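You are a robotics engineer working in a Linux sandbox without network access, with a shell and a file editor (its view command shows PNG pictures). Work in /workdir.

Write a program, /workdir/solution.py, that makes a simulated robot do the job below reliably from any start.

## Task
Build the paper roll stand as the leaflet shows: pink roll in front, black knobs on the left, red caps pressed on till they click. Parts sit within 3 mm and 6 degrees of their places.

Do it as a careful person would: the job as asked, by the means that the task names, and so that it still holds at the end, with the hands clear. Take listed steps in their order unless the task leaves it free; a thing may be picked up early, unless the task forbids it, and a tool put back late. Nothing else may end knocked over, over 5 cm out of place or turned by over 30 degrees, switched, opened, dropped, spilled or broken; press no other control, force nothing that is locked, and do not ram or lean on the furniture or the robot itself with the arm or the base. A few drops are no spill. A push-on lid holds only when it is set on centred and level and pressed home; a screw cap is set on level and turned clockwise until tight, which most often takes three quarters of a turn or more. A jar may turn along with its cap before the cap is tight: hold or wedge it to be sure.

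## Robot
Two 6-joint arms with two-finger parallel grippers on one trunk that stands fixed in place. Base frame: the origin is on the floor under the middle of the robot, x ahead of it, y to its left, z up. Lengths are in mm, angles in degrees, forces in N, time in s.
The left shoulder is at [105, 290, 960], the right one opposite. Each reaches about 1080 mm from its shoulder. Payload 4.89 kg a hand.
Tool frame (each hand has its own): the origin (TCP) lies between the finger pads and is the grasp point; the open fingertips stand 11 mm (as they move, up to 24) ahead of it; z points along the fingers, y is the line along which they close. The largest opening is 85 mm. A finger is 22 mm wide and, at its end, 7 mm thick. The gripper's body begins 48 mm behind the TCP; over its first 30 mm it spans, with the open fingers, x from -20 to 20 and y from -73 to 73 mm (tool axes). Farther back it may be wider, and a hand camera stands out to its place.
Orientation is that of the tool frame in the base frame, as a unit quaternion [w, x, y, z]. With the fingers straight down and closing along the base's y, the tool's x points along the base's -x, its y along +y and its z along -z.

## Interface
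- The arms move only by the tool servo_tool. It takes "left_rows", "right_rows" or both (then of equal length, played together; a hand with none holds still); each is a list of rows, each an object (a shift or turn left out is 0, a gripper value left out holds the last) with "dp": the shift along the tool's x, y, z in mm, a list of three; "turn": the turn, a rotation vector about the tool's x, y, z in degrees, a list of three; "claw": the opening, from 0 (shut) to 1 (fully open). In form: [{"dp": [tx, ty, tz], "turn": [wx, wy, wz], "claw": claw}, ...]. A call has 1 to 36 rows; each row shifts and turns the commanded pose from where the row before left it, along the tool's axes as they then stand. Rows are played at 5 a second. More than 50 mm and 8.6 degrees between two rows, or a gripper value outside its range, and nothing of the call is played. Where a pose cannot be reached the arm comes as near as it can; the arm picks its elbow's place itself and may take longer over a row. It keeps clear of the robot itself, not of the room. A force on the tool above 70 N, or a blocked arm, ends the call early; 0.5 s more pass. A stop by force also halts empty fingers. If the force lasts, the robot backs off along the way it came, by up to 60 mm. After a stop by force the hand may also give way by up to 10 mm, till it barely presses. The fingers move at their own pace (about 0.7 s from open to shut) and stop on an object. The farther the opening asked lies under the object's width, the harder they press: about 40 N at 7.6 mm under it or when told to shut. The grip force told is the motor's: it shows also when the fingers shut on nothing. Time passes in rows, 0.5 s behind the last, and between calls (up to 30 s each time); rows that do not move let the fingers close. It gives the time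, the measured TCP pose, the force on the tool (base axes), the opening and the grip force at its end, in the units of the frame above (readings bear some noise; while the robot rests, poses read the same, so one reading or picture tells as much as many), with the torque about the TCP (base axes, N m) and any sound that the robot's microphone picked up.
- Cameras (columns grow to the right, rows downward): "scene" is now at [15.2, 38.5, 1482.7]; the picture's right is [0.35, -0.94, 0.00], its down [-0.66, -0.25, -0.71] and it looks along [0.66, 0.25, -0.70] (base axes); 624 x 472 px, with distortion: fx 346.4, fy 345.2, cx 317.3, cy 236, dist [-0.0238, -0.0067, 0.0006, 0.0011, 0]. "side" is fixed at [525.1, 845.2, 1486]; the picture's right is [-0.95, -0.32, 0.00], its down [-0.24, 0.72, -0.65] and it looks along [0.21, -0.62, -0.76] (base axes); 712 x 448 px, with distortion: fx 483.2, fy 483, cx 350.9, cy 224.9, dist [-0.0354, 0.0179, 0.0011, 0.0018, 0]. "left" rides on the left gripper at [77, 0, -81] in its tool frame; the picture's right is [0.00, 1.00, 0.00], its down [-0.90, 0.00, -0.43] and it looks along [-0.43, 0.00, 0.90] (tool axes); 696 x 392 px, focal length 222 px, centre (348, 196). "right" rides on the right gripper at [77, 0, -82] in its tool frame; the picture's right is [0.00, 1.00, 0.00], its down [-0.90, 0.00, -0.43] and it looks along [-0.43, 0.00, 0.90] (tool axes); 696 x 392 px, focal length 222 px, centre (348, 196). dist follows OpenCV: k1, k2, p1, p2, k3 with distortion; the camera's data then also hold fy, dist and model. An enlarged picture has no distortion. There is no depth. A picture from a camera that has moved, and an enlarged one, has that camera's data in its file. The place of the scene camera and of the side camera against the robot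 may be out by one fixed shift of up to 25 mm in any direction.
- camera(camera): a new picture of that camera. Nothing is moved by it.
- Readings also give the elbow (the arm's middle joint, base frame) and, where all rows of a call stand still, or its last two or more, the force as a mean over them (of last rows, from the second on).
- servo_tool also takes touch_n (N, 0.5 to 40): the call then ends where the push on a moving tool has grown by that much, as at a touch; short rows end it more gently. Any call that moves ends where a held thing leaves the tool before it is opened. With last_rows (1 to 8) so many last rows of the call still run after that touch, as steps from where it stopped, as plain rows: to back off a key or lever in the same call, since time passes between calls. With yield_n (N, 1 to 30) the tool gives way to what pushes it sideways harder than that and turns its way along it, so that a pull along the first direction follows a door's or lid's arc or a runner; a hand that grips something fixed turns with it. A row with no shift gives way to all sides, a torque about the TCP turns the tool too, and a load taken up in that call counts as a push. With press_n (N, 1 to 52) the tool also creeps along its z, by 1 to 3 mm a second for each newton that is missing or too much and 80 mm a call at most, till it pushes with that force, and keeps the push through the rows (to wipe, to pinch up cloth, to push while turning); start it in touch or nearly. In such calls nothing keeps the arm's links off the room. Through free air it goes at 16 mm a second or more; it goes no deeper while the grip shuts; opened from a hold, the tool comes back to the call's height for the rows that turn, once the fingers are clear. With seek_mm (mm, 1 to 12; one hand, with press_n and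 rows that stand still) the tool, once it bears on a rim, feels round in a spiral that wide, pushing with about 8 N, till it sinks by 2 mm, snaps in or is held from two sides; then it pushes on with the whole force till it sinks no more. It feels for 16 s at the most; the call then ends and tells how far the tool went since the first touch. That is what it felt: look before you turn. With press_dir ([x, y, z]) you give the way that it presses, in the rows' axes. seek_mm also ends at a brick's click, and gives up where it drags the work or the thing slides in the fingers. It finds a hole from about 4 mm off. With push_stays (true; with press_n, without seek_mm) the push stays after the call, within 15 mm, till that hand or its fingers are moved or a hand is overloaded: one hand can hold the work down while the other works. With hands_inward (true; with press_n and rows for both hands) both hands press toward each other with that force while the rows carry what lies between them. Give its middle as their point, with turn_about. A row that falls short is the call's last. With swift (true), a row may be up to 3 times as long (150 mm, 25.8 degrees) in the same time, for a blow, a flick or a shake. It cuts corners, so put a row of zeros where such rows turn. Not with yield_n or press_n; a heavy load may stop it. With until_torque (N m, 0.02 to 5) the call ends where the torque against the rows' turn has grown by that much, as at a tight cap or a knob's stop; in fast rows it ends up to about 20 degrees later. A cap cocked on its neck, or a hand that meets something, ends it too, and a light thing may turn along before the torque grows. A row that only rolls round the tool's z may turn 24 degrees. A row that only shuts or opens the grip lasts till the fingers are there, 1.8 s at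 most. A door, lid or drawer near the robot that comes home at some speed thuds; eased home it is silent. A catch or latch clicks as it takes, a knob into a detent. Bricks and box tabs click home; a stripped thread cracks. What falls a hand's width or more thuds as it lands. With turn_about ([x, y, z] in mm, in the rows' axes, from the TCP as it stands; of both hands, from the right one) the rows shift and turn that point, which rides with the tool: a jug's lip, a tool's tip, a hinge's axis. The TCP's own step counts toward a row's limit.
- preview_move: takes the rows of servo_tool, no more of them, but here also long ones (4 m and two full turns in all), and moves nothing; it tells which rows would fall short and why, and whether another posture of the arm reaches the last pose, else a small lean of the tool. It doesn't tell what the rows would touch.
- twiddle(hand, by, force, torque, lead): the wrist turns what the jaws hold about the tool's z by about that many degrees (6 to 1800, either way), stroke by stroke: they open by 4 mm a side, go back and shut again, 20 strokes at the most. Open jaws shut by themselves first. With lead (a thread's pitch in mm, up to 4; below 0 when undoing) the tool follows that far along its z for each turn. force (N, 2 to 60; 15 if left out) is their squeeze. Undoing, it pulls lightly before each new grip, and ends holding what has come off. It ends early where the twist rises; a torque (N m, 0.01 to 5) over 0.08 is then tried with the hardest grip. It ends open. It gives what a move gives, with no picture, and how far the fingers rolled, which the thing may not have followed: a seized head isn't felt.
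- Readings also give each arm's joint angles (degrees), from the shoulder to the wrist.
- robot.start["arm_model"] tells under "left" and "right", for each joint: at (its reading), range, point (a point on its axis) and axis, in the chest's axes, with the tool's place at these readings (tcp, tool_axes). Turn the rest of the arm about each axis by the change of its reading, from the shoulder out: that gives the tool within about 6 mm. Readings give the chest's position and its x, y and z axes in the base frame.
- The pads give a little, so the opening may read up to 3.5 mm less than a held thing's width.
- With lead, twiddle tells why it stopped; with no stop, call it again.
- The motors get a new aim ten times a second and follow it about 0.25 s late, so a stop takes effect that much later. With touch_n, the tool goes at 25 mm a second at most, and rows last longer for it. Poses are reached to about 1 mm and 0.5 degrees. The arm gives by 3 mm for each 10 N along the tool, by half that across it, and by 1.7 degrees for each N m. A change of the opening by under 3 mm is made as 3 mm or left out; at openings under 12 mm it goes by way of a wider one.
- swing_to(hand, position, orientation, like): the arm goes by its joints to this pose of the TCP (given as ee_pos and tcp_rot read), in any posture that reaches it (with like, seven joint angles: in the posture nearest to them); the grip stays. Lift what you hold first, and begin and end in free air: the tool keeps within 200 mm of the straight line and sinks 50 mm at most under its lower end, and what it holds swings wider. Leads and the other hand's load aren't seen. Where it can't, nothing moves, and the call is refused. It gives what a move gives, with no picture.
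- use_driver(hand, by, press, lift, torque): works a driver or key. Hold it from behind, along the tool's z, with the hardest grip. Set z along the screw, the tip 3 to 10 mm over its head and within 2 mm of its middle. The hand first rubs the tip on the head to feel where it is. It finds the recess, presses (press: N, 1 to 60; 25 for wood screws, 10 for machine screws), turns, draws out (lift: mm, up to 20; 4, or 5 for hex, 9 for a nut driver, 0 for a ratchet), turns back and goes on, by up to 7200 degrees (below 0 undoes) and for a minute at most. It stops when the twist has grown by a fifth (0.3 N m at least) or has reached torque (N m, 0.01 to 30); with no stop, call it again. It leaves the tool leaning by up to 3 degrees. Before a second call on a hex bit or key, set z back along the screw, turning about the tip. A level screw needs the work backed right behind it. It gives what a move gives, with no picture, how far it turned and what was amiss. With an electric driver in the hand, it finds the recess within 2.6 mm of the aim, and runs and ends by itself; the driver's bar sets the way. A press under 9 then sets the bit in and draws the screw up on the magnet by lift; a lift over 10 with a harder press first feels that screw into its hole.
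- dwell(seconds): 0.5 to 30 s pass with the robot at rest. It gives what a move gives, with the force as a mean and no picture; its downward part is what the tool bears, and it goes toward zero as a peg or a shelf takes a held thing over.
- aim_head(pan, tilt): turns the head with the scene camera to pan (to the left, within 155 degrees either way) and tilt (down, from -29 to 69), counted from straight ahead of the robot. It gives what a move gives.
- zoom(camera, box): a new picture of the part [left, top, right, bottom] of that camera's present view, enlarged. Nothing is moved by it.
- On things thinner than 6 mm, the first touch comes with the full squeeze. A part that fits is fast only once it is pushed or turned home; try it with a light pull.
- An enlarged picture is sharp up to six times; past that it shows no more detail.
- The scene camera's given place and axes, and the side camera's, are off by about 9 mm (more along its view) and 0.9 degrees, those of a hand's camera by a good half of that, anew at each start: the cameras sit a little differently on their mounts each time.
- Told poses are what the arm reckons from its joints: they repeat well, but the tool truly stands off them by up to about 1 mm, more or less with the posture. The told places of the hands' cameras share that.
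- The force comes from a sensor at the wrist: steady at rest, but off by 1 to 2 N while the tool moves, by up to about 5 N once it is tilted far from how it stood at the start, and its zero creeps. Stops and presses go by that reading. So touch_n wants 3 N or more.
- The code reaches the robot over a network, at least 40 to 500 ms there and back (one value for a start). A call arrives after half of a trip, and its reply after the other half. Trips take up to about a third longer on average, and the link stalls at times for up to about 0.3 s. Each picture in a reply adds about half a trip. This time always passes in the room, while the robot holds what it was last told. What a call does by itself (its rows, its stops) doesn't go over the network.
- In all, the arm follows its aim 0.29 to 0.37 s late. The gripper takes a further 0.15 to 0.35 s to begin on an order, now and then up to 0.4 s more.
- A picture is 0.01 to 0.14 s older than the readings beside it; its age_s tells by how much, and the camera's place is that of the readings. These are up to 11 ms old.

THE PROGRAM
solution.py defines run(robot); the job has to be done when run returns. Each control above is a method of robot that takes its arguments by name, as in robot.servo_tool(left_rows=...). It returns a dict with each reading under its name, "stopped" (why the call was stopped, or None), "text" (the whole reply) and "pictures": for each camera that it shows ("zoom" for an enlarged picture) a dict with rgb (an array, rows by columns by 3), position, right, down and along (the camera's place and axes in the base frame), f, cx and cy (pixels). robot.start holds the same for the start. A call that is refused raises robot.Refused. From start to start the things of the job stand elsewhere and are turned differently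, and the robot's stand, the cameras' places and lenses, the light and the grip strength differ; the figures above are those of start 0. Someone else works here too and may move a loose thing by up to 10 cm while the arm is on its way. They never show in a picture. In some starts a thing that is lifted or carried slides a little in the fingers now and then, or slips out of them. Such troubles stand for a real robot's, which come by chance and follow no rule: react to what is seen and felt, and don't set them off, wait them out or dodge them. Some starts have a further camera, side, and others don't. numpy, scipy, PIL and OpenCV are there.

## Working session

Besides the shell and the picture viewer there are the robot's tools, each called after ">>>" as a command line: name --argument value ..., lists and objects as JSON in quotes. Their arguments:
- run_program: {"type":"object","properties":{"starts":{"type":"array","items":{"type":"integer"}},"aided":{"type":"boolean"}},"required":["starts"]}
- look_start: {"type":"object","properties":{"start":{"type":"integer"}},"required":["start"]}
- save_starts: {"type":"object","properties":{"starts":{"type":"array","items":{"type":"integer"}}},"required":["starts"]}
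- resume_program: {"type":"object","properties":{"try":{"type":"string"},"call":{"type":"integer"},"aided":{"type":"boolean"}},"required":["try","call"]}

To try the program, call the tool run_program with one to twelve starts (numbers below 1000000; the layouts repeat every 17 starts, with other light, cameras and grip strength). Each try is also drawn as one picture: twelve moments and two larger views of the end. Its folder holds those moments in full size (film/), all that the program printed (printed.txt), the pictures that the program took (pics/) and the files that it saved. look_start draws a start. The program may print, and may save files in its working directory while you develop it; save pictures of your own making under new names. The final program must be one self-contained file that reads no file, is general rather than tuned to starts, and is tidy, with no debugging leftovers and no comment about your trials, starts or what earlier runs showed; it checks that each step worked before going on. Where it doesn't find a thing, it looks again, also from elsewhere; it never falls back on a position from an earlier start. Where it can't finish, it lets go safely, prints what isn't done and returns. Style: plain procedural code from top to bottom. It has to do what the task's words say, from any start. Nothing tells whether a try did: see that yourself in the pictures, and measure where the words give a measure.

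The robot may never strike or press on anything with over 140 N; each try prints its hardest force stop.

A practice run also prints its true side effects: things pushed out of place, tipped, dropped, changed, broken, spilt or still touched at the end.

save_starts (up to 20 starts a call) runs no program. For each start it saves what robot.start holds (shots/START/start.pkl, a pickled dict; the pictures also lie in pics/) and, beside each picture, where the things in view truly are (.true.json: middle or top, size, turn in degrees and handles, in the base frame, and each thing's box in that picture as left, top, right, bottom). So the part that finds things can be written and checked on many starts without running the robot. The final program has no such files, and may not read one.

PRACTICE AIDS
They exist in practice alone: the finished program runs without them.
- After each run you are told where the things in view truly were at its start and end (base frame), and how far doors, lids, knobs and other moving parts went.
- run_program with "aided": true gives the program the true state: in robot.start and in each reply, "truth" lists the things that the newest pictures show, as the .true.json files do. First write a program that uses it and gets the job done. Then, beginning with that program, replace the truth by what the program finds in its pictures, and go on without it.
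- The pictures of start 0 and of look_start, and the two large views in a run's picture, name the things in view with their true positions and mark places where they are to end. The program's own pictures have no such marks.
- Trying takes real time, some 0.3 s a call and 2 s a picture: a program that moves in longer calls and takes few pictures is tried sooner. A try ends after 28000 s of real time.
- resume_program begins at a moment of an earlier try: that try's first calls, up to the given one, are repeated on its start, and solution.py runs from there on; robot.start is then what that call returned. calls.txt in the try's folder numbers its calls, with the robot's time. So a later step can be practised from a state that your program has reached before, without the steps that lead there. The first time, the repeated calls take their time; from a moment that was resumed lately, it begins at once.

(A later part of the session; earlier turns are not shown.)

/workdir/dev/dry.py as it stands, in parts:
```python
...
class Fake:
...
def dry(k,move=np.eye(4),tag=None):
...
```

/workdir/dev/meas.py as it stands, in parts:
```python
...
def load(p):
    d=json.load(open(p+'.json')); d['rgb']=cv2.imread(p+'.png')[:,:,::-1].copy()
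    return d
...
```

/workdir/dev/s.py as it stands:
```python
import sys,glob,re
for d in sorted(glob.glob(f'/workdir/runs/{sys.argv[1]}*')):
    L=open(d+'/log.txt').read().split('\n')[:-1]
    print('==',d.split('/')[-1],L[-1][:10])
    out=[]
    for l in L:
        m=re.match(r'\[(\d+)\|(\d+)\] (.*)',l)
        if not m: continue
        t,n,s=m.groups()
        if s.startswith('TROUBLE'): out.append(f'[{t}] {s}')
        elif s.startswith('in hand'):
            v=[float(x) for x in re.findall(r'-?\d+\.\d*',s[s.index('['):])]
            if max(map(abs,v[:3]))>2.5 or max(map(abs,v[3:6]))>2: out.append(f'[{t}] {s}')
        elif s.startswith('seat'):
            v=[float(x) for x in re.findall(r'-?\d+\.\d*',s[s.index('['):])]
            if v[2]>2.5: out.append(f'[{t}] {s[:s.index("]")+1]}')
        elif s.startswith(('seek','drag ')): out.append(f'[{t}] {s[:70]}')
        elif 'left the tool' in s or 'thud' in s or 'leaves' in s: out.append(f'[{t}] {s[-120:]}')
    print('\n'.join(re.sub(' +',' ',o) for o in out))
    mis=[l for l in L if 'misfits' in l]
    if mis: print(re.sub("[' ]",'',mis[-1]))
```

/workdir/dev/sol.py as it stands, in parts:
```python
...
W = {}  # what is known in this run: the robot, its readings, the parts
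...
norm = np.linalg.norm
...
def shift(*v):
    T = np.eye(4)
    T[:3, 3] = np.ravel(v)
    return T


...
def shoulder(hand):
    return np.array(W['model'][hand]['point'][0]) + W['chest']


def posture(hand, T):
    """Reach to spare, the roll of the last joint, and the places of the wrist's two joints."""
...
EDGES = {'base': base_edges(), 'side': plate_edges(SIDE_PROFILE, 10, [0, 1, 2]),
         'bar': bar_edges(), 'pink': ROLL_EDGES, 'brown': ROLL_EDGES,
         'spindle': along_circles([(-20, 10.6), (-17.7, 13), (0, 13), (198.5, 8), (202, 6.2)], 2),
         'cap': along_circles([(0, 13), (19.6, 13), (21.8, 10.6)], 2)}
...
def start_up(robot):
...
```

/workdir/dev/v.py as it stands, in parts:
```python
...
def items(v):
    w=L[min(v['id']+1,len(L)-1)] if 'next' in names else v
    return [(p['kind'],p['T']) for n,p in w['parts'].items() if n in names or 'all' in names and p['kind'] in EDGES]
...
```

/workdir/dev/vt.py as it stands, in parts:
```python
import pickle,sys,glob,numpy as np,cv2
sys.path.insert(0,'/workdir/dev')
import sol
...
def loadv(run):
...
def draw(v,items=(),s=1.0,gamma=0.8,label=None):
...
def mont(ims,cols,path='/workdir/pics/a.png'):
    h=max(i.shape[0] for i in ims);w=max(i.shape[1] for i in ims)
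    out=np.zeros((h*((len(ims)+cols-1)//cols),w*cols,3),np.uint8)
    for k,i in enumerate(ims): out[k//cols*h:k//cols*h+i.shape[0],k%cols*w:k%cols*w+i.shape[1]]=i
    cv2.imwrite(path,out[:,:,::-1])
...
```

>>> run_program --starts '[53,55,41,43,44,45,46,50]'

```text
start 53: the program ran to its end; ended at 319 s after 183 calls; force stops 0; side effects: none; picture: runs/019_start53/film.png
truly, at the start (base frame, mm): roll stand base middle [911.0, 187.0, 752.0], turned 0.0 degrees; slotted side middle [832.0, 25.0, 787.0], turned -90.0 degrees; notched bar middle [681.0, 123.0, 751.0], turned -92.0 degrees; slotted side middle [782.0, -10.0, 787.0], turned -90.0 degrees; notched bar middle [735.0, 189.0, 751.0], turned -97.0 degrees; pink bag paper roll middle [902.0, 508.0, 775.0], turned -97.0 degrees; spindle middle [735.0, 453.0, 762.0], turned -1.0 degrees; brown bag paper roll middle [893.0, 434.0, 775.0], turned -97.0 degrees; spindle middle [783.0, 452.0, 762.0], turned 180.0 degrees; spindle cap middle [712.0, -85.0, 751.0], turned 149.0 degrees; spindle cap middle [872.0, -76.0, 751.0], turned 67.0 degrees; blue sleeve middle [717.0, -245.0, 774.0], turned -90.0 degrees; spindle rest middle [759.0, 452.0, 751.0], turned -1.0 degrees; plain tube middle [717.0, -330.0, 787.0], turned -90.0 degrees; pink sleeve middle [805.0, -245.0, 774.0], turned -90.0 degrees
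truly, at the end (base frame, mm): roll stand base middle [880.0, 210.0, 752.0], turned -3.0 degrees; slotted side middle [797.0, 215.0, 797.0], turned 177.0 degrees; notched bar middle [681.0, 123.0, 751.0], turned -92.0 degrees; slotted side middle [889.0, 27.0, 787.0], turned -90.0 degrees; notched bar middle [735.0, 189.0, 751.0], turned -97.0 degrees; pink bag paper roll middle [902.0, 508.0, 775.0], turned -97.0 degrees; spindle middle [735.0, 453.0, 762.0], turned -1.0 degrees; brown bag paper roll middle [893.0, 434.0, 775.0], turned -97.0 degrees; spindle middle [783.0, 452.0, 762.0], turned 180.0 degrees; spindle cap middle [712.0, -85.0, 751.0], turned 149.0 degrees; spindle cap middle [872.0, -76.0, 751.0], turned 67.0 degrees; green sleeve middle [893.0, -245.0, 774.0], turned -90.0 degrees; pink sleeve middle [805.0, -245.0, 774.0], turned -90.0 degrees; paper roll stand leaflet middle [1177.0, 161.0, 873.0], turned -98.0 degrees; blue sleeve middle [717.0, -245.0, 774.0], turned -90.0 degrees; plain tube middle [893.0, -330.0, 787.0], turned -90.0 degrees
build_in: side 2 cannot be taken to its place
build_in: side 2 cannot be taken to its place
build_in: side 2 cannot be taken to its place
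build_in: side 2 cannot be taken to its place
build_in: side 2 cannot be taken to its place
build_in: side 2 cannot be taken to its place
not done: side 2 cannot be taken to its place

start 55: the program ran to its end; ended at 688 s after 322 calls; force stops 0; side effects: none; picture: runs/019_start55/film.png
truly, at the start (base frame, mm): roll stand base middle [908.0, 228.0, 752.0], turned -85.0 degrees; slotted side middle [881.0, 68.0, 787.0], turned -96.0 degrees; notched bar middle [702.0, 143.0, 751.0], turned -96.0 degrees; slotted side middle [859.0, -7.0, 787.0], turned -84.0 degrees; notched bar middle [761.0, 180.0, 751.0], turned -96.0 degrees; pink bag paper roll middle [955.0, 487.0, 775.0], turned -86.0 degrees; spindle middle [713.0, 489.0, 762.0], turned 8.0 degrees; brown bag paper roll middle [960.0, 412.0, 775.0], turned -86.0 degrees; spindle middle [760.0, 496.0, 762.0], turned -171.0 degrees; spindle cap middle [692.0, -76.0, 751.0], turned -90.0 degrees; spindle cap middle [866.0, -107.0, 751.0], turned -57.0 degrees; spindle rest middle [736.0, 493.0, 751.0], turned 8.0 degrees; tube carrier middle [747.0, -520.0, 754.0], turned -90.0 degrees; plain tube middle [717.0, -330.0, 787.0], turned -90.0 degrees
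truly, at the end (base frame, mm): roll stand base middle [908.0, 228.0, 752.0], turned -85.0 degrees; slotted side middle [900.0, 311.0, 797.0], turned -85.0 degrees; notched bar middle [838.0, 221.0, 786.0], turned -85.0 degrees; slotted side middle [916.0, 145.0, 797.0], turned -85.0 degrees; notched bar middle [979.0, 235.0, 786.0], turned 95.0 degrees; pink bag paper roll middle [875.0, 224.0, 824.0], turned -175.0 degrees; spindle middle [875.0, 229.0, 826.0], turned -175.0 degrees; brown bag paper roll middle [943.0, 230.0, 824.0], turned -175.0 degrees; spindle middle [942.0, 235.0, 826.0], turned -175.0 degrees; spindle cap middle [885.0, 120.0, 826.0], turned -175.0 degrees; spindle cap middle [953.0, 126.0, 826.0], turned -175.0 degrees; paper roll stand leaflet middle [1182.0, 151.0, 873.0], turned -95.0 degrees; roll cradle middle [957.0, 449.0, 750.0], turned -86.0 degrees; spindle rest middle [737.0, 493.0, 751.0], turned 8.0 degrees; plain tube middle [717.0, -330.0, 787.0], turned -90.0 degrees; pink sleeve middle [806.0, -247.0, 774.0], turned -86.0 degrees

start 41: the program ran to its end; ended at 422 s after 222 calls; force stops 0; side effects: none; picture: runs/019_start41/film.png
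truly, at the start (base frame, mm): roll stand base middle [876.0, 218.0, 752.0], turned -98.0 degrees; slotted side middle [764.0, 53.0, 787.0], turned -95.0 degrees; notched bar middle [654.0, 244.0, 751.0], turned -94.0 degrees; slotted side middle [747.0, -26.0, 787.0], turned -88.0 degrees; notched bar middle [699.0, 224.0, 751.0], turned -94.0 degrees; pink bag paper roll middle [937.0, 498.0, 775.0], turned -104.0 degrees; spindle middle [687.0, 492.0, 762.0], turned 13.0 degrees; brown bag paper roll middle [919.0, 426.0, 775.0], turned -104.0 degrees; spindle middle [734.0, 503.0, 762.0], turned -166.0 degrees; spindle cap middle [690.0, -102.0, 751.0], turned -75.0 degrees; spindle cap middle [891.0, 16.0, 751.0], turned -102.0 degrees; blue sleeve middle [667.0, -245.0, 774.0], turned -90.0 degrees; spindle rest middle [711.0, 498.0, 751.0], turned 13.0 degrees; pink sleeve middle [755.0, -245.0, 774.0], turned -90.0 degrees; plain tube middle [667.0, -330.0, 787.0], turned -90.0 degrees; green sleeve middle [843.0, -245.0, 774.0], turned -90.0 degrees
truly, at the end (base frame, mm): roll stand base middle [876.0, 218.0, 752.0], turned -98.0 degrees; slotted side middle [888.0, 300.0, 797.0], turned -98.0 degrees; notched bar middle [806.0, 227.0, 786.0], turned 83.0 degrees; slotted side middle [866.0, 135.0, 797.0], turned -98.0 degrees; notched bar middle [947.0, 208.0, 786.0], turned 83.0 degrees; pink bag paper roll middle [780.0, 6.0, 766.0], turned -142.0 degrees; spindle middle [742.0, 55.0, 764.0], turned -130.0 degrees; brown bag paper roll middle [919.0, 425.0, 775.0], turned -104.0 degrees; spindle middle [735.0, 503.0, 762.0], turned -167.0 degrees; spindle cap middle [690.0, -102.0, 751.0], turned -75.0 degrees; spindle cap middle [891.0, 16.0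, 751.0], turned -102.0 degrees; pink sleeve middle [755.0, -245.0, 774.0], turned -90.0 degrees; green sleeve middle [843.0, -245.0, 774.0], turned -90.0 degrees; blue sleeve middle [667.0, -245.0, 774.0], turned -90.0 degrees; paper roll stand leaflet middle [1119.0, 97.0, 873.0], turned -92.0 degrees; plain tube middle [755.0, -330.0, 787.0], turned -90.0 degrees
build_in: side 2 slipped out of the fingers
build_in: side 2 slipped out of the fingers
hang_roll: the pink roll with spindle 1 is not where it was
hang_roll: the pink roll with spindle 1 is not where it was
hang_roll: the pink roll with spindle 1 is not where it was
hang_roll: the pink roll with spindle 1 is not where it was
hang_roll: the pink roll with spindle 1 is not where it was
hang_roll: the pink roll with spindle 1 is not where it was
not done: the pink roll with spindle 1 is not where it was

start 43: the program ran to its end; ended at 716 s after 349 calls; force stops 0; side effects: none; picture: runs/019_start43/film.png
truly, at the start (base frame, mm): roll stand base middle [699.0, -476.0, 752.0], turned -134.0 degrees; slotted side middle [555.0, -552.0, 787.0], turned -138.0 degrees; notched bar middle [648.0, -252.0, 751.0], turned -127.0 degrees; slotted side middle [548.0, -645.0, 787.0], turned -152.0 degrees; notched bar middle [626.0, -353.0, 751.0], turned -141.0 degrees; pink bag paper roll middle [935.0, -337.0, 775.0], turned -123.0 degrees; spindle middle [848.0, -153.0, 762.0], turned -38.0 degrees; brown bag paper roll middle [894.0, -400.0, 775.0], turned -123.0 degrees; spindle middle [886.0, -183.0, 762.0], turned 143.0 degrees; spindle cap middle [367.0, -630.0, 751.0], turned 12.0 degrees; spindle cap middle [483.0, -713.0, 751.0], turned -29.0 degrees; blue sleeve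 middle [263.0, -680.0, 774.0], turned -135.0 degrees; pink sleeve middle [325.0, -742.0, 774.0], turned -135.0 degrees; plain tube middle [203.0, -740.0, 787.0], turned -135.0 degrees; green sleeve middle [387.0, -805.0, 774.0], turned -135.0 degrees; spindle rest middle [867.0, -168.0, 751.0], turned -37.0 degrees
truly, at the end (base frame, mm): roll stand base middle [629.0, -425.0, 752.0], turned -134.0 degrees; slotted side middle [687.0, -366.0, 797.0], turned -134.0 degrees; notched bar middle [578.0, -376.0, 786.0], turned -134.0 degrees; slotted side middle [571.0, -484.0, 797.0], turned -134.0 degrees; notched bar middle [680.0, -475.0, 786.0], turned -134.0 degrees; pink bag paper roll middle [604.0, -403.0, 824.0], turned 136.0 degrees; spindle middle [608.0, -399.0, 826.0], turned 136.0 degrees; brown bag paper roll middle [652.0, -450.0, 824.0], turned 136.0 degrees; spindle middle [656.0, -445.0, 826.0], turned -44.0 degrees; spindle cap middle [579.0, -524.0, 826.0], turned -44.0 degrees; spindle cap middle [531.0, -477.0, 826.0], turned -44.0 degrees; blue sleeve middle [263.0, -680.0, 774.0], turned -135.0 degrees; pink sleeve middle [325.0, -742.0, 774.0], turned -135.0 degrees
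build_in: bar 2 is not where it was

start 44: the program ran to its end; ended at 361 s after 110 calls; force stops 0; side effects: none; picture: runs/019_start44/film.png
truly, at the start (base frame, mm): roll stand base middle [903.0, 218.0, 752.0], turned -98.0 degrees; slotted side middle [849.0, 53.0, 787.0], turned -82.0 degrees; notched bar middle [692.0, 170.0, 751.0], turned -88.0 degrees; slotted side middle [788.0, -11.0, 787.0], turned -91.0 degrees; notched bar middle [749.0, 267.0, 751.0], turned -95.0 degrees; pink bag paper roll middle [908.0, 526.0, 775.0], turned -91.0 degrees; spindle middle [742.0, 511.0, 762.0], turned 4.0 degrees; brown bag paper roll middle [906.0, 451.0, 775.0], turned -91.0 degrees; spindle middle [790.0, 515.0, 762.0], turned -175.0 degrees; spindle cap middle [797.0, -122.0, 751.0], turned -68.0 degrees; spindle cap middle [932.0, -58.0, 751.0], turned -161.0 degrees; spindle rest middle [766.0, 513.0, 751.0], turned 4.0 degrees; blue sleeve middle [717.0, -245.0, 774.0], turned -90.0 degrees; pink sleeve middle [805.0, -245.0, 774.0], turned -90.0 degrees; plain tube middle [717.0, -330.0, 787.0], turned -90.0 degrees; roll cradle middle [907.0, 489.0, 750.0], turned -91.0 degrees
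truly, at the end (base frame, mm): roll stand base middle [885.0, 234.0, 752.0], turned -95.0 degrees; slotted side middle [853.0, -2.0, 764.0], turned -84.0 degrees; notched bar middle [692.0, 170.0, 751.0], turned -88.0 degrees; slotted side middle [788.0, -75.0, 750.0], turned -94.0 degrees; notched bar middle [749.0, 267.0, 751.0], turned -95.0 degrees; pink bag paper roll middle [908.0, 526.0, 775.0], turned -91.0 degrees; spindle middle [742.0, 511.0, 762.0], turned 4.0 degrees; brown bag paper roll middle [906.0, 451.0, 775.0], turned -91.0 degrees; spindle middle [790.0, 515.0, 762.0], turned -175.0 degrees; spindle cap middle [799.0, -163.0, 751.0], turned -97.0 degrees; spindle cap middle [932.0, -58.0, 751.0], turned -161.0 degrees; spindle rest middle [766.0, 513.0, 751.0], turned 4.0 degrees; roll cradle middle [907.0, 489.0, 750.0], turned -91.0 degrees; plain tube middle [717.0, -330.0, 787.0], turned -90.0 degrees; paper roll stand leaflet middle [1189.0, 217.0, 873.0], turned -83.0 degrees
build_in: side 1 slipped out of the fingers
build_in: side 2 is not where it was
build_in: side 2 was not found again
build_in: side 2 was not found again
build_in: side 2 was not found again
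build_in: side 2 was not found again
not done: side 2 was not found again

start 45: the program ran to its end; ended at 467 s after 240 calls; force stops 0; side effects: none; picture: runs/019_start45/film.png
truly, at the start (base frame, mm): roll stand base middle [763.0, -521.0, 752.0], turned -45.0 degrees; slotted side middle [590.0, -590.0, 787.0], turned -148.0 degrees; notched bar middle [544.0, -431.0, 751.0], turned -127.0 degrees; slotted side middle [511.0, -595.0, 787.0], turned -135.0 degrees; notched bar middle [652.0, -415.0, 751.0], turned -142.0 degrees; pink bag paper roll middle [968.0, -376.0, 775.0], turned -142.0 degrees; spindle middle [806.0, -206.0, 762.0], turned -53.0 degrees; brown bag paper roll middle [909.0, -422.0, 775.0], turned -142.0 degrees; spindle middle [836.0, -245.0, 762.0], turned 128.0 degrees; spindle cap middle [477.0, -629.0, 751.0], turned -135.0 degrees; spindle cap middle [510.0, -670.0, 751.0], turned 92.0 degrees; blue sleeve middle [298.0, -716.0, 774.0], turned -135.0 degrees; pink sleeve middle [361.0, -778.0, 774.0], turned -135.0 degrees; plain tube middle [238.0, -776.0, 787.0], turned -135.0 degrees; green sleeve middle [423.0, -840.0, 774.0], turned -135.0 degrees
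truly, at the end (base frame, mm): roll stand base middle [670.0, -471.0, 752.0], turned -107.0 degrees; slotted side middle [694.0, -392.0, 797.0], turned -107.0 degrees; notched bar middle [738.0, -492.0, 786.0], turned 73.0 degrees; slotted side middle [646.0, -551.0, 797.0], turned -107.0 degrees; notched bar middle [602.0, -450.0, 786.0], turned 73.0 degrees; pink bag paper roll middle [614.0, -697.0, 766.0], turned -135.0 degrees; spindle middle [568.0, -651.0, 764.0], turned 37.0 degrees; brown bag paper roll middle [909.0, -422.0, 775.0], turned -142.0 degrees; spindle middle [836.0, -245.0, 762.0], turned 128.0 degrees; spindle cap middle [477.0, -629.0, 751.0], turned -135.0 degrees; spindle cap middle [510.0, -670.0, 751.0], turned 92.0 degrees; green sleeve middle [423.0, -840.0, 774.0], turned -135.0 degrees; pink sleeve middle [361.0, -778.0, 774.0], turned -135.0 degrees; blue sleeve middle [298.0, -716.0, 774.0], turned -135.0 degrees; plain tube middle [363.0, -900.0, 787.0], turned -135.0 degrees; paper roll stand leaflet middle [966.0, -725.0, 873.0], turned -136.0 degrees
build_in: bar 1 is not where it was
hang_roll: the pink roll with spindle 1 is not where it was
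hang_roll: the pink roll with spindle 1 is not where it was
hang_roll: the pink roll with spindle 1 is not where it was
hang_roll: the pink roll with spindle 1 is not where it was
hang_roll: the pink roll with spindle 1 is not where it was
hang_roll: the pink roll with spindle 1 is not where it was
not done: the pink roll with spindle 1 is not where it was

start 46: the program ran to its end; ended at 450 s after 228 calls; force stops 0; side effects: none; picture: runs/019_start46/film.png
truly, at the start (base frame, mm): roll stand base middle [863.0, 204.0, 752.0], turned -3.0 degrees; slotted side middle [769.0, 36.0, 787.0], turned -85.0 degrees; notched bar middle [653.0, 201.0, 751.0], turned -91.0 degrees; slotted side middle [723.0, -18.0, 787.0], turned -85.0 degrees; notched bar middle [698.0, 227.0, 751.0], turned -83.0 degrees; pink bag paper roll middle [861.0, 463.0, 775.0], turned -81.0 degrees; spindle middle [686.0, 493.0, 762.0], turned 0.0 degrees; brown bag paper roll middle [873.0, 389.0, 775.0], turned -81.0 degrees; spindle middle [734.0, 493.0, 762.0], turned -179.0 degrees; spindle cap middle [677.0, -86.0, 751.0], turned -100.0 degrees; spindle cap middle [898.0, -40.0, 751.0], turned -90.0 degrees; blue sleeve middle [667.0, -245.0, 774.0], turned -90.0 degrees; pink sleeve middle [755.0, -245.0, 774.0], turned -90.0 degrees; plain tube middle [667.0, -330.0, 787.0], turned -90.0 degrees; spindle rest middle [710.0, 493.0, 751.0], turned 0.0 degrees; plain tube middle [755.0, -330.0, 787.0], turned -90.0 degrees
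truly, at the end (base frame, mm): roll stand base middle [808.0, 164.0, 752.0], turned -79.0 degrees; slotted side middle [792.0, 245.0, 797.0], turned 101.0 degrees; notched bar middle [738.0, 150.0, 786.0], turned -79.0 degrees; slotted side middle [824.0, 82.0, 797.0], turned 101.0 degrees; notched bar middle [877.0, 177.0, 786.0], turned -79.0 degrees; pink bag paper roll middle [792.0, -67.0, 766.0], turned -108.0 degrees; spindle middle [731.0, -46.0, 764.0], turned -102.0 degrees; brown bag paper roll middle [873.0, 389.0, 775.0], turned -81.0 degrees; spindle middle [734.0, 493.0, 762.0], turned -180.0 degrees; spindle cap middle [677.0, -86.0, 751.0], turned -100.0 degrees; spindle cap middle [898.0, -40.0, 751.0], turned -90.0 degrees; pink sleeve middle [755.0, -245.0, 774.0], turned -90.0 degrees; green sleeve middle [843.0, -245.0, 774.0], turned -90.0 degrees; blue sleeve middle [667.0, -245.0, 774.0], turned -90.0 degrees; plain tube middle [755.0, -330.0, 787.0], turned -90.0 degrees; plain tube middle [843.0, -330.0, 787.0], turned -90.0 degrees
hang_roll: the pink roll with spindle 1 is not where it was
hang_roll: the pink roll with spindle 1 is not where it was
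hang_roll: the pink roll with spindle 1 is not where it was
hang_roll: the pink roll with spindle 1 is not where it was
hang_roll: the pink roll with spindle 1 is not where it was
hang_roll: the pink roll with spindle 1 is not where it was
not done: the pink roll with spindle 1 is not where it was

start 50: the program ran to its end; ended at 849 s after 348 calls; force stops 0; side effects: none; picture: runs/019_start50/film.png
truly, at the start (base frame, mm): roll stand base middle [748.0, -498.0, 752.0], turned -133.0 degrees; slotted side middle [612.0, -614.0, 787.0], turned -128.0 degrees; notched bar middle [624.0, -335.0, 751.0], turned -137.0 degrees; slotted side middle [525.0, -622.0, 787.0], turned -134.0 degrees; notched bar middle [603.0, -457.0, 751.0], turned -133.0 degrees; pink bag paper roll middle [1011.0, -367.0, 775.0], turned -148.0 degrees; spindle middle [871.0, -195.0, 762.0], turned -29.0 degrees; brown bag paper roll middle [947.0, -407.0, 775.0], turned -148.0 degrees; spindle middle [913.0, -218.0, 762.0], turned 152.0 degrees; spindle cap middle [462.0, -725.0, 751.0], turned -101.0 degrees; spindle cap middle [547.0, -754.0, 751.0], turned -139.0 degrees; blue sleeve middle [298.0, -716.0, 774.0], turned -135.0 degrees; pink sleeve middle [361.0, -778.0, 774.0], turned -135.0 degrees; green sleeve middle [423.0, -840.0, 774.0], turned -135.0 degrees
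truly, at the end (base frame, mm): roll stand base middle [665.0, -421.0, 752.0], turned -133.0 degrees; slotted side middle [721.0, -360.0, 797.0], turned -133.0 degrees; notched bar middle [612.0, -372.0, 786.0], turned -133.0 degrees; slotted side middle [608.0, -481.0, 797.0], turned -133.0 degrees; notched bar middle [717.0, -469.0, 786.0], turned -133.0 degrees; pink bag paper roll middle [638.0, -400.0, 824.0], turned 137.0 degrees; spindle middle [641.0, -396.0, 826.0], turned -43.0 degrees; brown bag paper roll middle [661.0, -619.0, 766.0], turned -102.0 degrees; spindle middle [603.0, -607.0, 764.0], turned 77.0 degrees; spindle cap middle [462.0, -725.0, 751.0], turned -101.0 degrees; spindle cap middle [547.0, -754.0, 751.0], turned -139.0 degrees; roll cradle middle [979.0, -387.0, 750.0], turned -148.0 degrees; spindle rest middle [893.0, -207.0, 751.0], turned -29.0 degrees; paper roll stand leaflet middle [812.0, -748.0, 873.0], turned -137.0 degrees
survey: not found: bar 2
survey: not found: bar 2
survey: not found: bar 2
survey: not found: bar 2
hang_roll: the brown roll with spindle 2 is not where it was
hang_roll: spindle 2 was not found again
hang_roll: spindle 2 cannot be taken to a free spot
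hang_roll: spindle 2 cannot be taken to a free spot
hang_roll: spindle 2 cannot be taken to a free spot
hang_roll: spindle 2 cannot be taken to a free spot
not done: spindle 2 cannot be taken to a free spot
```

```bash
cd /workdir; python dev/s.py 019 | awk '!(/TROUBLE/ && seen[substr($0,index($0,"T"))]++>1)' | cut -c1-170; for k in 41 45 46 50; do grep -h "knob" runs/019_start$k/log.txt | head -4; done
```

```text
== 019_start41 [419|220] 
[58] seat side 1 0 [-0.21 -0.82 10.75]
[59] seat side 1 0 [0.41 0.25 8.05]
[63] in hand side 1 [ 1.37 -0. -0.26] [ 0. -3.16 0. ] 0.73 view 9
[88] -0.3 -0.2] w 11.2 stopped in row 6 (left hand): the held thing left the tool; the commanded pose is now the measured one
[88] TROUBLE side 2 slipped out of the fingers
[110] -0.1 -0.2] w 11.2 stopped in row 7 (left hand): the held thing left the tool; the commanded pose is now the measured one
[110] TROUBLE side 2 slipped out of the fingers
[318] TROUBLE the pink roll with spindle 1 is not where it was
[338] TROUBLE the pink roll with spindle 1 is not where it was
[232|119]misfits{bar1:0.5}
== 019_start43 [716|349] 
[150] TROUBLE bar 2 is not where it was
[205] drag [ 699.16 -474.43] -134.09 -> [ 624.11 -422.63 738.42] 0 grip [ 
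[414] in hand brown roll [ 1.12 0. -2.05] [ 0. -2.32 0. ] 0.77 view 46
[716|349]misfits{side1:0.5,side2:0.4,bar1:inf,bar2:0.7,pinkroll:1.4,brownroll:1.5,cap1:0.3,spindle1:1.3,cap2:0.6,spindle2:1.0}
== 019_start44 [360|110] 
[44] drag [902.92 217.18] -97.74 -> [875.22 236.08 738.88] 0 grip [-104.2 
[81] 7 0.6 0.3] w 11.2 stopped in row 7 (left hand): the held thing left the tool; the commanded pose is now the measured one
[81] TROUBLE side 1 slipped out of the fingers
[99] TROUBLE side 2 is not where it was
[161] TROUBLE side 2 was not found again
[227] TROUBLE side 2 was not found again
== 019_start45 [463|238] 
[153] TROUBLE bar 1 is not where it was
[204] drag [ 762.8 -521.38] -45.33 -> [ 688.06 -488.17 739.05] 0 grip [ 0
[223] drag [ 695.92 -492.73] -47.4 -> [ 688.06 -488.17 739.05] -59.83 grip 
[244] 0.2 0. ] w 62.7 stopped in row 3 (right hand): the held thing left the tool; the commanded pose is now the measured one
[250] drag [ 696.99 -486.97] -106.52 -> [ 668.06 -468.17 739.05] 0 grip [ -
[199|97]misfits{bar1:0.7}
== 019_start46 [446|226] 
[103] seat side 2 0 [-0.05 -0.26 11.82]
[104] seat side 2 0 [-0.21 -3.81 6.13]
[108] in hand side 2 [-2.07 -0. -0.23] [0. 4.69 0. ] 0.8 view 14
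[200] drag [863.12 202.66] -3.38 -> [800.08 161.16 738.68] 0 grip [ 0. 71.
[219] drag [807.86 164.96] -1.42 -> [800.08 161.16 738.68] -75.0 grip [ -0. 
[195|97]misfits{bar2:0.3}
== 019_start50 [849|348] 
[59] TROUBLE not found: bar 2
[98] TROUBLE not found: bar 2
[346] drag [ 749.49 -498.95] -133.22 -> [ 660.51 -417.46 738.02] 0 grip [ 
[633] TROUBLE the brown roll with spindle 2 is not where it was
[726] TROUBLE spindle 2 was not found again
[811] TROUBLE spindle 2 cannot be taken to a free spot
[841] TROUBLE spindle 2 cannot be taken to a free spot
[543|258]misfits{pinkroll:3.0,spindle1:2.2}
== 019_start53 [316|181] 
[42] drag [909.9 188.25] -0.07 -> [879.91 203.29 738.61] 0 grip [-104.2 
[64] drag [881.75 199.04] -0.98 -> [879.91 203.29 738.61] 0 grip [-104.2 
[82] drag [880.55 200.43] -1.6 -> [879.93 218.29 738.61] 0 grip [-104.2 
[157] TROUBLE side 2 cannot be taken to its place
[189] TROUBLE side 2 cannot be taken to its place
[132|66]misfits{side1:0.4}
== 019_start55 [688|322] 
[552] in hand cap 1 [-0.02 0. -4.21] [ 0. 6.37 -0. ] 0.78 view 60
[688|322]misfits{side1:0.3,side2:0.2,bar1:0.6,bar2:0.3,pinkroll:1.0,brownroll:1.2,cap1:0.8,spindle2:0.6,cap2:0.8,spindle1:0.9}
[318|160] knob 0 0 view 39
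[332|169] knob 3 0.73 [-155.98    0.65   -9.5 ] view 42
[338|172] knob 0 0 view 43
[352|181] knob 3 0.7 [-155.92    1.04   -9.74] view 46
[362|178] knob 0 0 view 41
[376|187] knob 2 0.87 [-158.34    1.08   -7.21] view 44
[382|190] knob 0 0 view 45
[396|199] knob 3 0.91 [-158.26    0.84   -6.95] view 48
[337|166] knob 0 0 view 38
[354|175] knob 2 0.87 [-157.38    1.16   -5.35] view 41
[359|178] knob 0 0 view 42
[375|187] knob 3 0.92 [-157.59    0.54   -6.17] view 45
[462|221] knob 3 0.87 [-150.62    0.95   -4.43] view 79
[480|229] knob 3 0.62 [-100.33    0.     -1.5 ] view 80
[633|301] knob 0 0 view 96
[649|310] knob 0 0 view 99
```

```bash
cd /workdir; cat > dev/m.py <<'EOF'
"""python dev/m.py scale cols run:id:names ..."""
import sys; sys.path.insert(0,'/workdir/dev')
from vt import *
s=float(sys.argv[1]); ims=[]; C={}
for a in sys.argv[3:]:
    r,i,*n=a.split(':'); n=n[0].replace('_',' ').split(',') if n else []
    L=C.setdefault(r,None) or C.__setitem__(r,loadv(r)) or C[r]; v=L[int(i)]
    w=L[min(v['id']+1,len(L)-1)] if 'next' in n else v
    ims.append(draw(v,[(p['kind'],p['T']) for k,p in w['parts'].items() if k in n or 'all' in n and p['kind'] in EDGES],s*696/v['size'][0],label=r[-2:]+':'+i))
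mont(ims,int(sys.argv[2]))
EOF
python dev/m.py 1 2 019_start41:39:pink_roll,spindle_1 019_start45:41:pink_roll,spindle_1 019_start46:38:pink_roll,spindle_1 019_start50:96:brown_roll,spindle_2 019_start50:99:brown_roll 019_start50:4; grep -h "search bar" runs/019_start50/log.txt | head -6 | cut -c1-120
```

```text
[18|9] search bar 1 [ 603.03 -456.86  738.26] [0.52 0.48 0.47 0.36 0.34 0.26 0.23]
[18|9] search bar 2 [ 624.94 -335.68  738.26] [0.47 0.23]
[48|13] search bar 2 [ 623.24 -333.96  738.26] [0.46 0.24]
[59|19] search bar 2 [ 624.67 -335.4   738.26] [0.44 0.25]
[74|28] search bar 2 [ 624.57 -335.39  738.19] [0.46 0.21]
[87|32] search bar 2 [ 623.15 -333.97  738.19] [0.42 0.18]
```

View /workdir/pics/a.png

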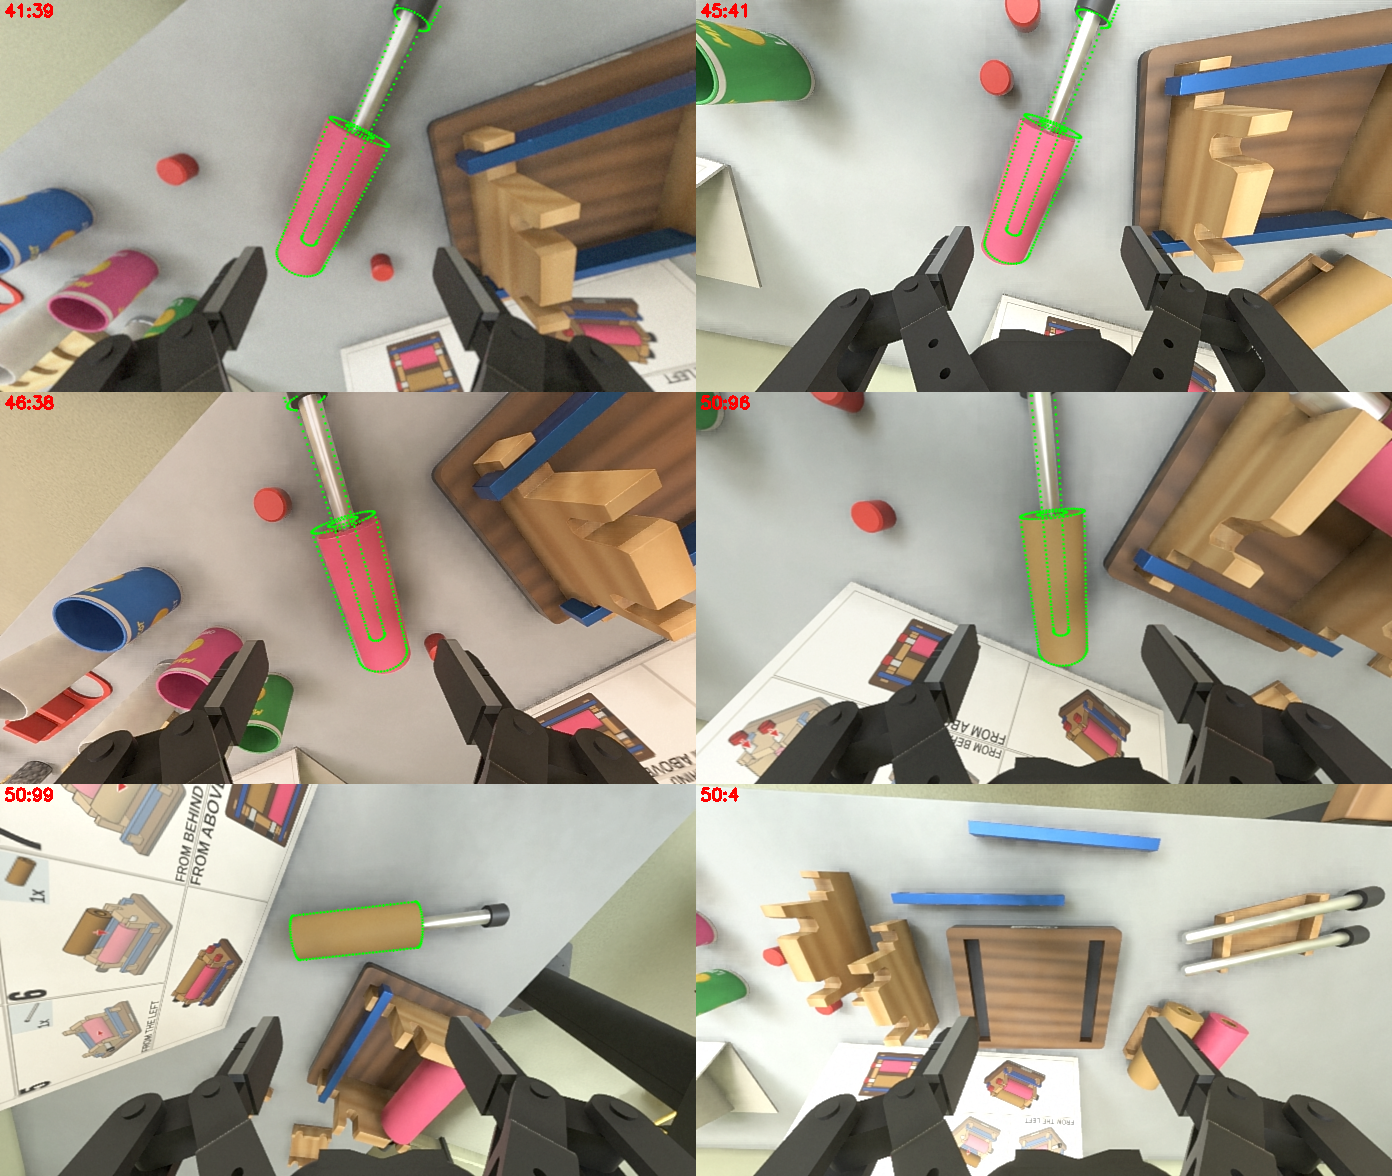

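```bash
cd /workdir; sed -n '/^\[8[0-9]|/,/^\[13[0-9]|/p' runs/019_start41/log.txt | grep -v "\] grip" | cut -c1-150 | head -24; echo; sed -n '/^\[4[0-9]|/,/^\[16[0-9]|/p' runs/019_start44/log.txt | grep -v "\] grip" | cut -c1-150 | head -34; python dev/m.py 1 2 019_start44:10:all 019_start44:11:all 019_start44:12:all 019_start44:13
```

```text
[80|39] track side 2 [0.65 0.2  0.  ] [ 0.    0.   -0.24] 0.71 view 12
[84|41]     left {'touch_n': 6} [745.7 -26.1 827.5] F [ 0.1 -0.1  0.3] w 31.1 
[86|42] closed 19.9 F [0.3 0.1 0.5] 33.3
[88|43]     left {} [745.7 -26.  867.3] F [ 0.6 -0.3 -0.2] w 11.2 stopped in row 6 (left hand): the held thing left the tool; the commanded pose is no
[88|43] TROUBLE side 2 slipped out of the fingers
[95|48] stand [ 0.28 -0.42  0.07] [-0.33  0.24 -0.09] 0.78 view 13
[98|50] search side 2 [741.95 -25.31 738.65] [0.72 0.42 0.35 0.28 0.19 0.18]
[102|53] track side 2 [-0.58 -0.64 -0.  ] [ 0.    0.   -0.04] 0.71 view 15
[106|55]     left {'touch_n': 6} [742.9 -26.2 826.6] F [-0.2  0.2  0.5] w 31.1 
[108|56] closed 19.9 F [-0.3  0.4  1.1] 33.7
[110|57]     left {} [743.4 -26.1 867. ] F [-0.2 -0.1 -0.2] w 11.2 stopped in row 7 (left hand): the held thing left the tool; the commanded pose is n
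[110|57] TROUBLE side 2 slipped out of the fingers
[118|62] stand [-0.04 -0.58  0.1 ] [-0.45  0.2   0.08] 0.77 view 16
[120|64] search side 2 [742.56 -26.21 738.56] [0.69 0.4  0.36 0.28 0.23 0.16]
[125|67] track side 2 [-0.13 -0.44  0.  ] [0.   0.   0.02] 0.74 view 18
[129|69]     left {'touch_n': 6} [742.9 -26.2 826.5] F [0.8 0.  0.1] w 30.8 
[131|70] closed 19.9 F [0.4 0.1 0.8] 35.0

[40|11] label 1.12 0.29 0.28 view 6
[44|12] drag [902.92 217.18] -97.74 -> [875.22 236.08 738.88] 0 grip [-104.2     0.     36.58] [ 0.  0. -1.]
[47|14] stand [-0.26 -0.17 -0.  ] [-0.11  0.    0.05] 1.0 view 7
[52|16]     left {'touch_n': 6} [917.3 320.8 775.8] F [0.2 0.2 0. ] w 32.4 
[54|17] closed 21.6 F [0.5 0.3 0.2] 32.1
[56|18]    dragging [ 4.1 -5.8 -0.4] [-0.01, 0.15, 0.76] 22.1 1.98 1.41
[65|23] stand [ 0.03 -1.29 -0.03] [-0.14 -0.08  1.06] 0.78 view 8
[71|26] track side 1 [ 0.11 -0.07 -0.  ] [ 0.    0.   -0.05] 0.82 view 9
[76|28]     left {'touch_n': 6} [848.9  53.  826.8] F [0.3 0.  0.4] w 31.2 
[79|29] closed 19.9 F [-0.3 -0.2  0.6] 28.5
[81|30]     left {} [848.8  53.1 866.3] F [0.7 0.6 0.3] w 11.2 stopped in row 7 (left hand): the held thing left the tool; the commanded pose is now t
[81|30] TROUBLE side 1 slipped out of the fingers
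[89|35] stand [0.29 1.22 0.3 ] [-0.17  0.28 -0.08] 0.73 view 10
[93|37] search side 1 [786.59 -21.74 748.89] [0.54 0.29 0.22]
[99|40] track side 2 [ 0.32 -2.02 -0.  ] [ 0.    0.   -0.05] 0.19 view 12
[99|40] TROUBLE side 2 is not where it was
[108|45] stand [-0.21  0.9   0.26] [-0.1   0.35  0.09] 0.74 view 13
[112|47] search side 2 [837.72  31.57 739.05] [0.34 0.33 0.27 0.26 0.24 0.24 0.21 0.19 0.19]
[116|49] search side 2 [835.95  40.04 739.05] [0.28 0.26 0.23 0.23]
[121|51] search side 2 None []
[128|53] search side 2 None []
[136|55] search side 2 None []
[146|57] search side 2 None []
[161|59] search side 2 [883.3  419.47 749.05] [0.3  0.24]
```

View /workdir/pics/a.png

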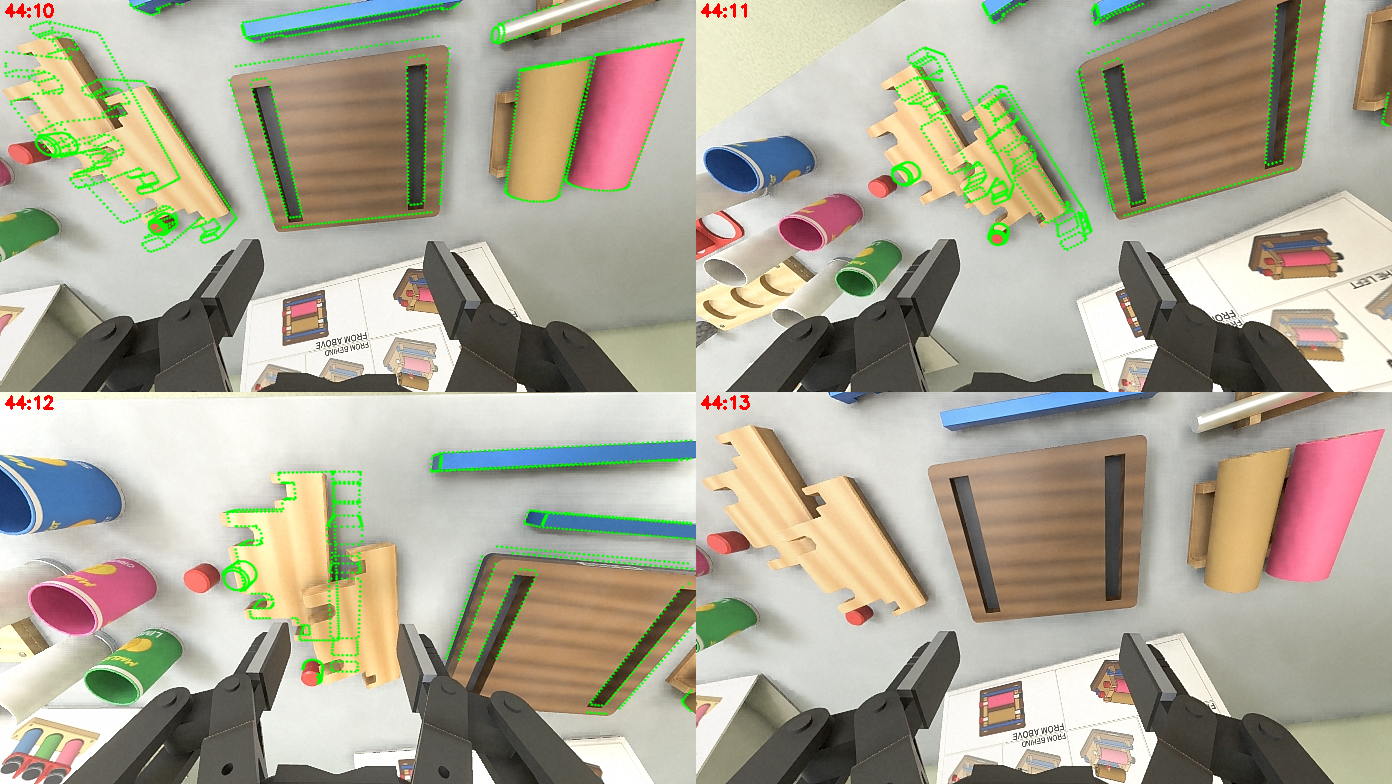

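```bash
cd /workdir; grep -h "grip side\|\] drag" runs/019_start53/log.txt | cut -c1-130 | uniq -f1 | head -14; grep -h "touch_n" runs/019_start55/log.txt | sed -n '9,40p' | cut -c1-100 | awk '{print $1,$2,$5,$6,$7,$8}' | tr '\n' ';'; python - <<'EOF'
import sys; sys.path.insert(0,'/workdir/dev')
from vt import *
L=loadv('019_start55')
ids=[i for i,v in enumerate(L) if v['hand']=='right']; print(ids)
mont([draw(L[i],[],1*696/L[i]['size'][0]) for i in ids[1:5]],2)
EOF
```

```text
[42|14] drag [909.9  188.25] -0.07 -> [879.91 203.29 738.61] 0 grip [-104.2     0.     36.58] [ 0.  0. -1.]
[64|26] drag [881.75 199.04] -0.98 -> [879.91 203.29 738.61] 0 grip [-104.2     0.     36.58] [ 0.  0. -1.]
[82|38] drag [880.55 200.43] -1.6 -> [879.93 218.29 738.61] 0 grip [-104.2     0.     36.58] [ 0.  0. -1.]
[99|49] grip side 1 48 8.96 [  0.   -12.    88.15] z [ 0.  0. -1.] room -0.18 8
[132|66] grip side 2 0 none
[132|66] grip side 2 372 4.19 [ 0.    2.53 87.88] z [ 0.21  0.   -0.98] room 8 8
[157|81] grip side 2 0 none
[165|86] grip side 2 166 4.2 [ 0.    2.53 87.88] z [ 0.21 -0.   -0.98] room 8 8
[189|101] grip side 2 0 none
[196|106] grip side 2 138 4.12 [ 0.    2.53 87.88] z [ 0.21 -0.   -0.98] room 8 8
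[221|121] grip side 2 0 none
[228|126] grip side 2 138 4.12 [ 0.    2.53 87.88] z [ 0.21  0.   -0.98] room 8 8
[253|141] grip side 2 0 none
[260|146] grip side 2 138 4.15 [ 0.    2.53 87.88] z [ 0.21 -0.   -0.98] room 8 8
[214|91] left [954.9 487.1 784.6] F;[233|99] left [764.5 38. 776.3] F;[250|108] left [707.5 525.2 777.4] F;[267|118] left [699.2 219.5 779.8] F;[272|120] left [730.9 133.7 780.4] F;[294|129] left [716.4 172.8 771.7] F;[309|138] left [768.3 38.7 776.6] F;[328|146] left [873.9 225.3 834.7] F;[349|156] left [860.9 359.5 841.4] F;[376|168] left [958. 412.1 784.4] F;[394|176] left [763.9 41. 776. ];[411|185] left [755.7 532.2 776.2] F;[430|196] left [699.5 219.3 778.7] F;[435|198] left [732.2 130.3 778.5] F;[455|207] left [718.2 175.1 771. ];[472|216] left [767.6 42.1 775.9] F;[494|224] left [942.8 233.6 834.7] F;[515|234] left [930.6 366.5 840.1] F;[543|247] right [ 858.9 -105.8 765.8];[559|254] left [928.8 366. 841.6] F;[564|256] right [947.5 102.3 831.6] F;[604|278] right [687.6 -76.6 767.9] F;[621|285] left [860.2 360. 841.3] F;[625|287] right [884.9 97.1 830.3] F;[2, 57, 58, 59, 60, 61, 62, 63]
```

View /workdir/pics/a.png

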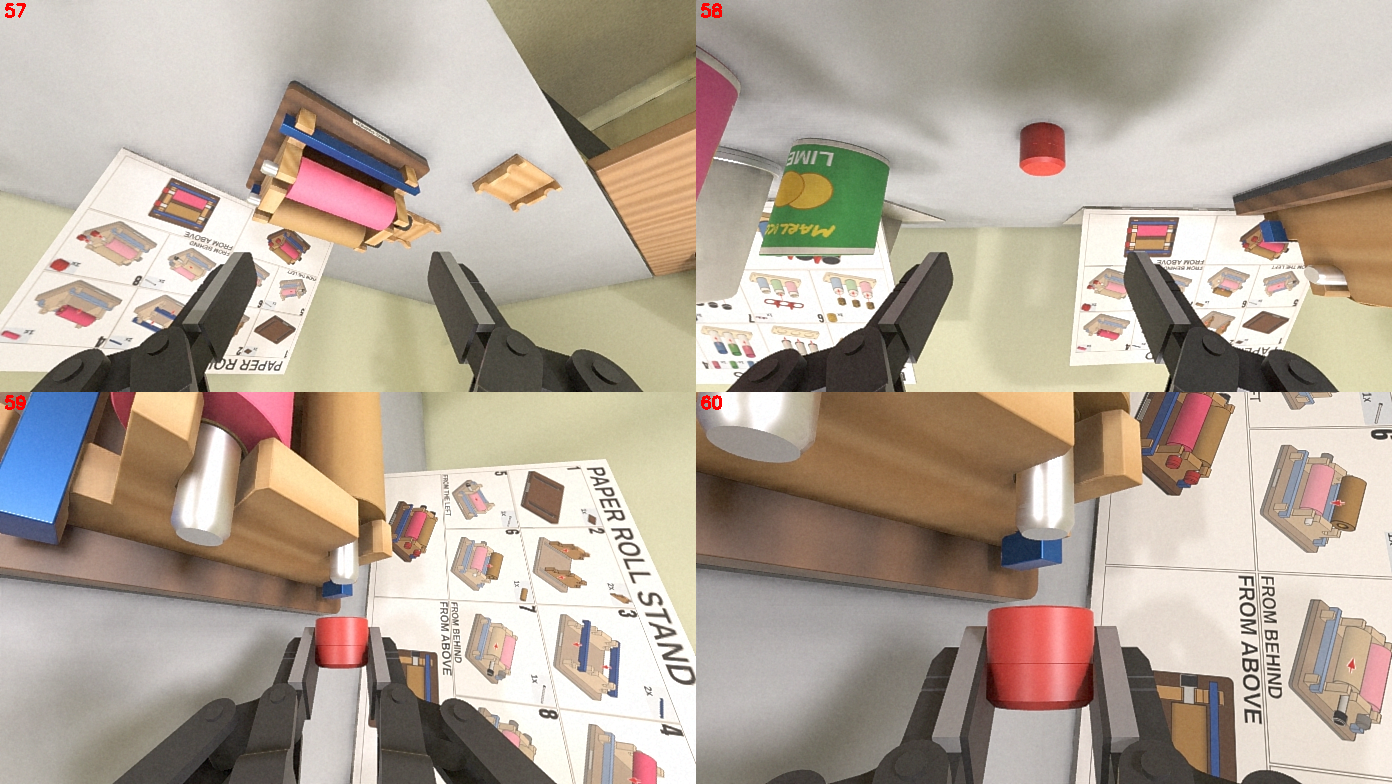

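```bash
cd /workdir; python - <<'EOF'
import sys; sys.path.insert(0,'/workdir/dev')
from vt import *
import dry
st=pickle.load(open('shots/4/start.pkl','rb'))
m=st['arm_model']['right']; print(np.round(m['point']).tolist(), np.round(m['axis'],2).tolist(), np.round(m['tcp']))
start_up(dry.Fake(st))
print(np.round(np.array(posture('right',W['right']['T'])[2:])-W['chest']))
L=loadv('019_start55'); T=L[58]['tool']@np.eye(4); T=shift(0,0,-55)@T
sp,ro,w,j=posture('right',T); print(w,j)
out=w-shoulder('right'); pan=np.arctan2(out[1],out[0])-np.arcsin(134/norm(out[:2])); print(j-134*np.array([-np.sin(pan),np.cos(pan),0]))
EOF
```

```text
[[60.0, -420.0, 0.0], [6.0, -293.0, 0.0], [6.0, -293.0, 0.0], [160.0, -370.0, 410.0], [514.0, -220.0, 333.0], [465.0, -103.0, 333.0], [557.0, -64.0, 233.0]] [[0.0, 0.0, 1.0], [-0.39, 0.92, 0.0], [0.0, 0.0, 0.0], [-0.39, 0.92, 0.0], [0.39, -0.92, 0.0], [-0.92, -0.39, -0.0], [0.0, 0.0, -1.0]] [557. -64.  91.]
[[ 557.  -65.  333.]
 [ 465. -104.  333.]]
[ 669.17 -108.94  921.41] [ 605.7  -126.84  846.23]
[ 642.06 -255.81  846.23]
```

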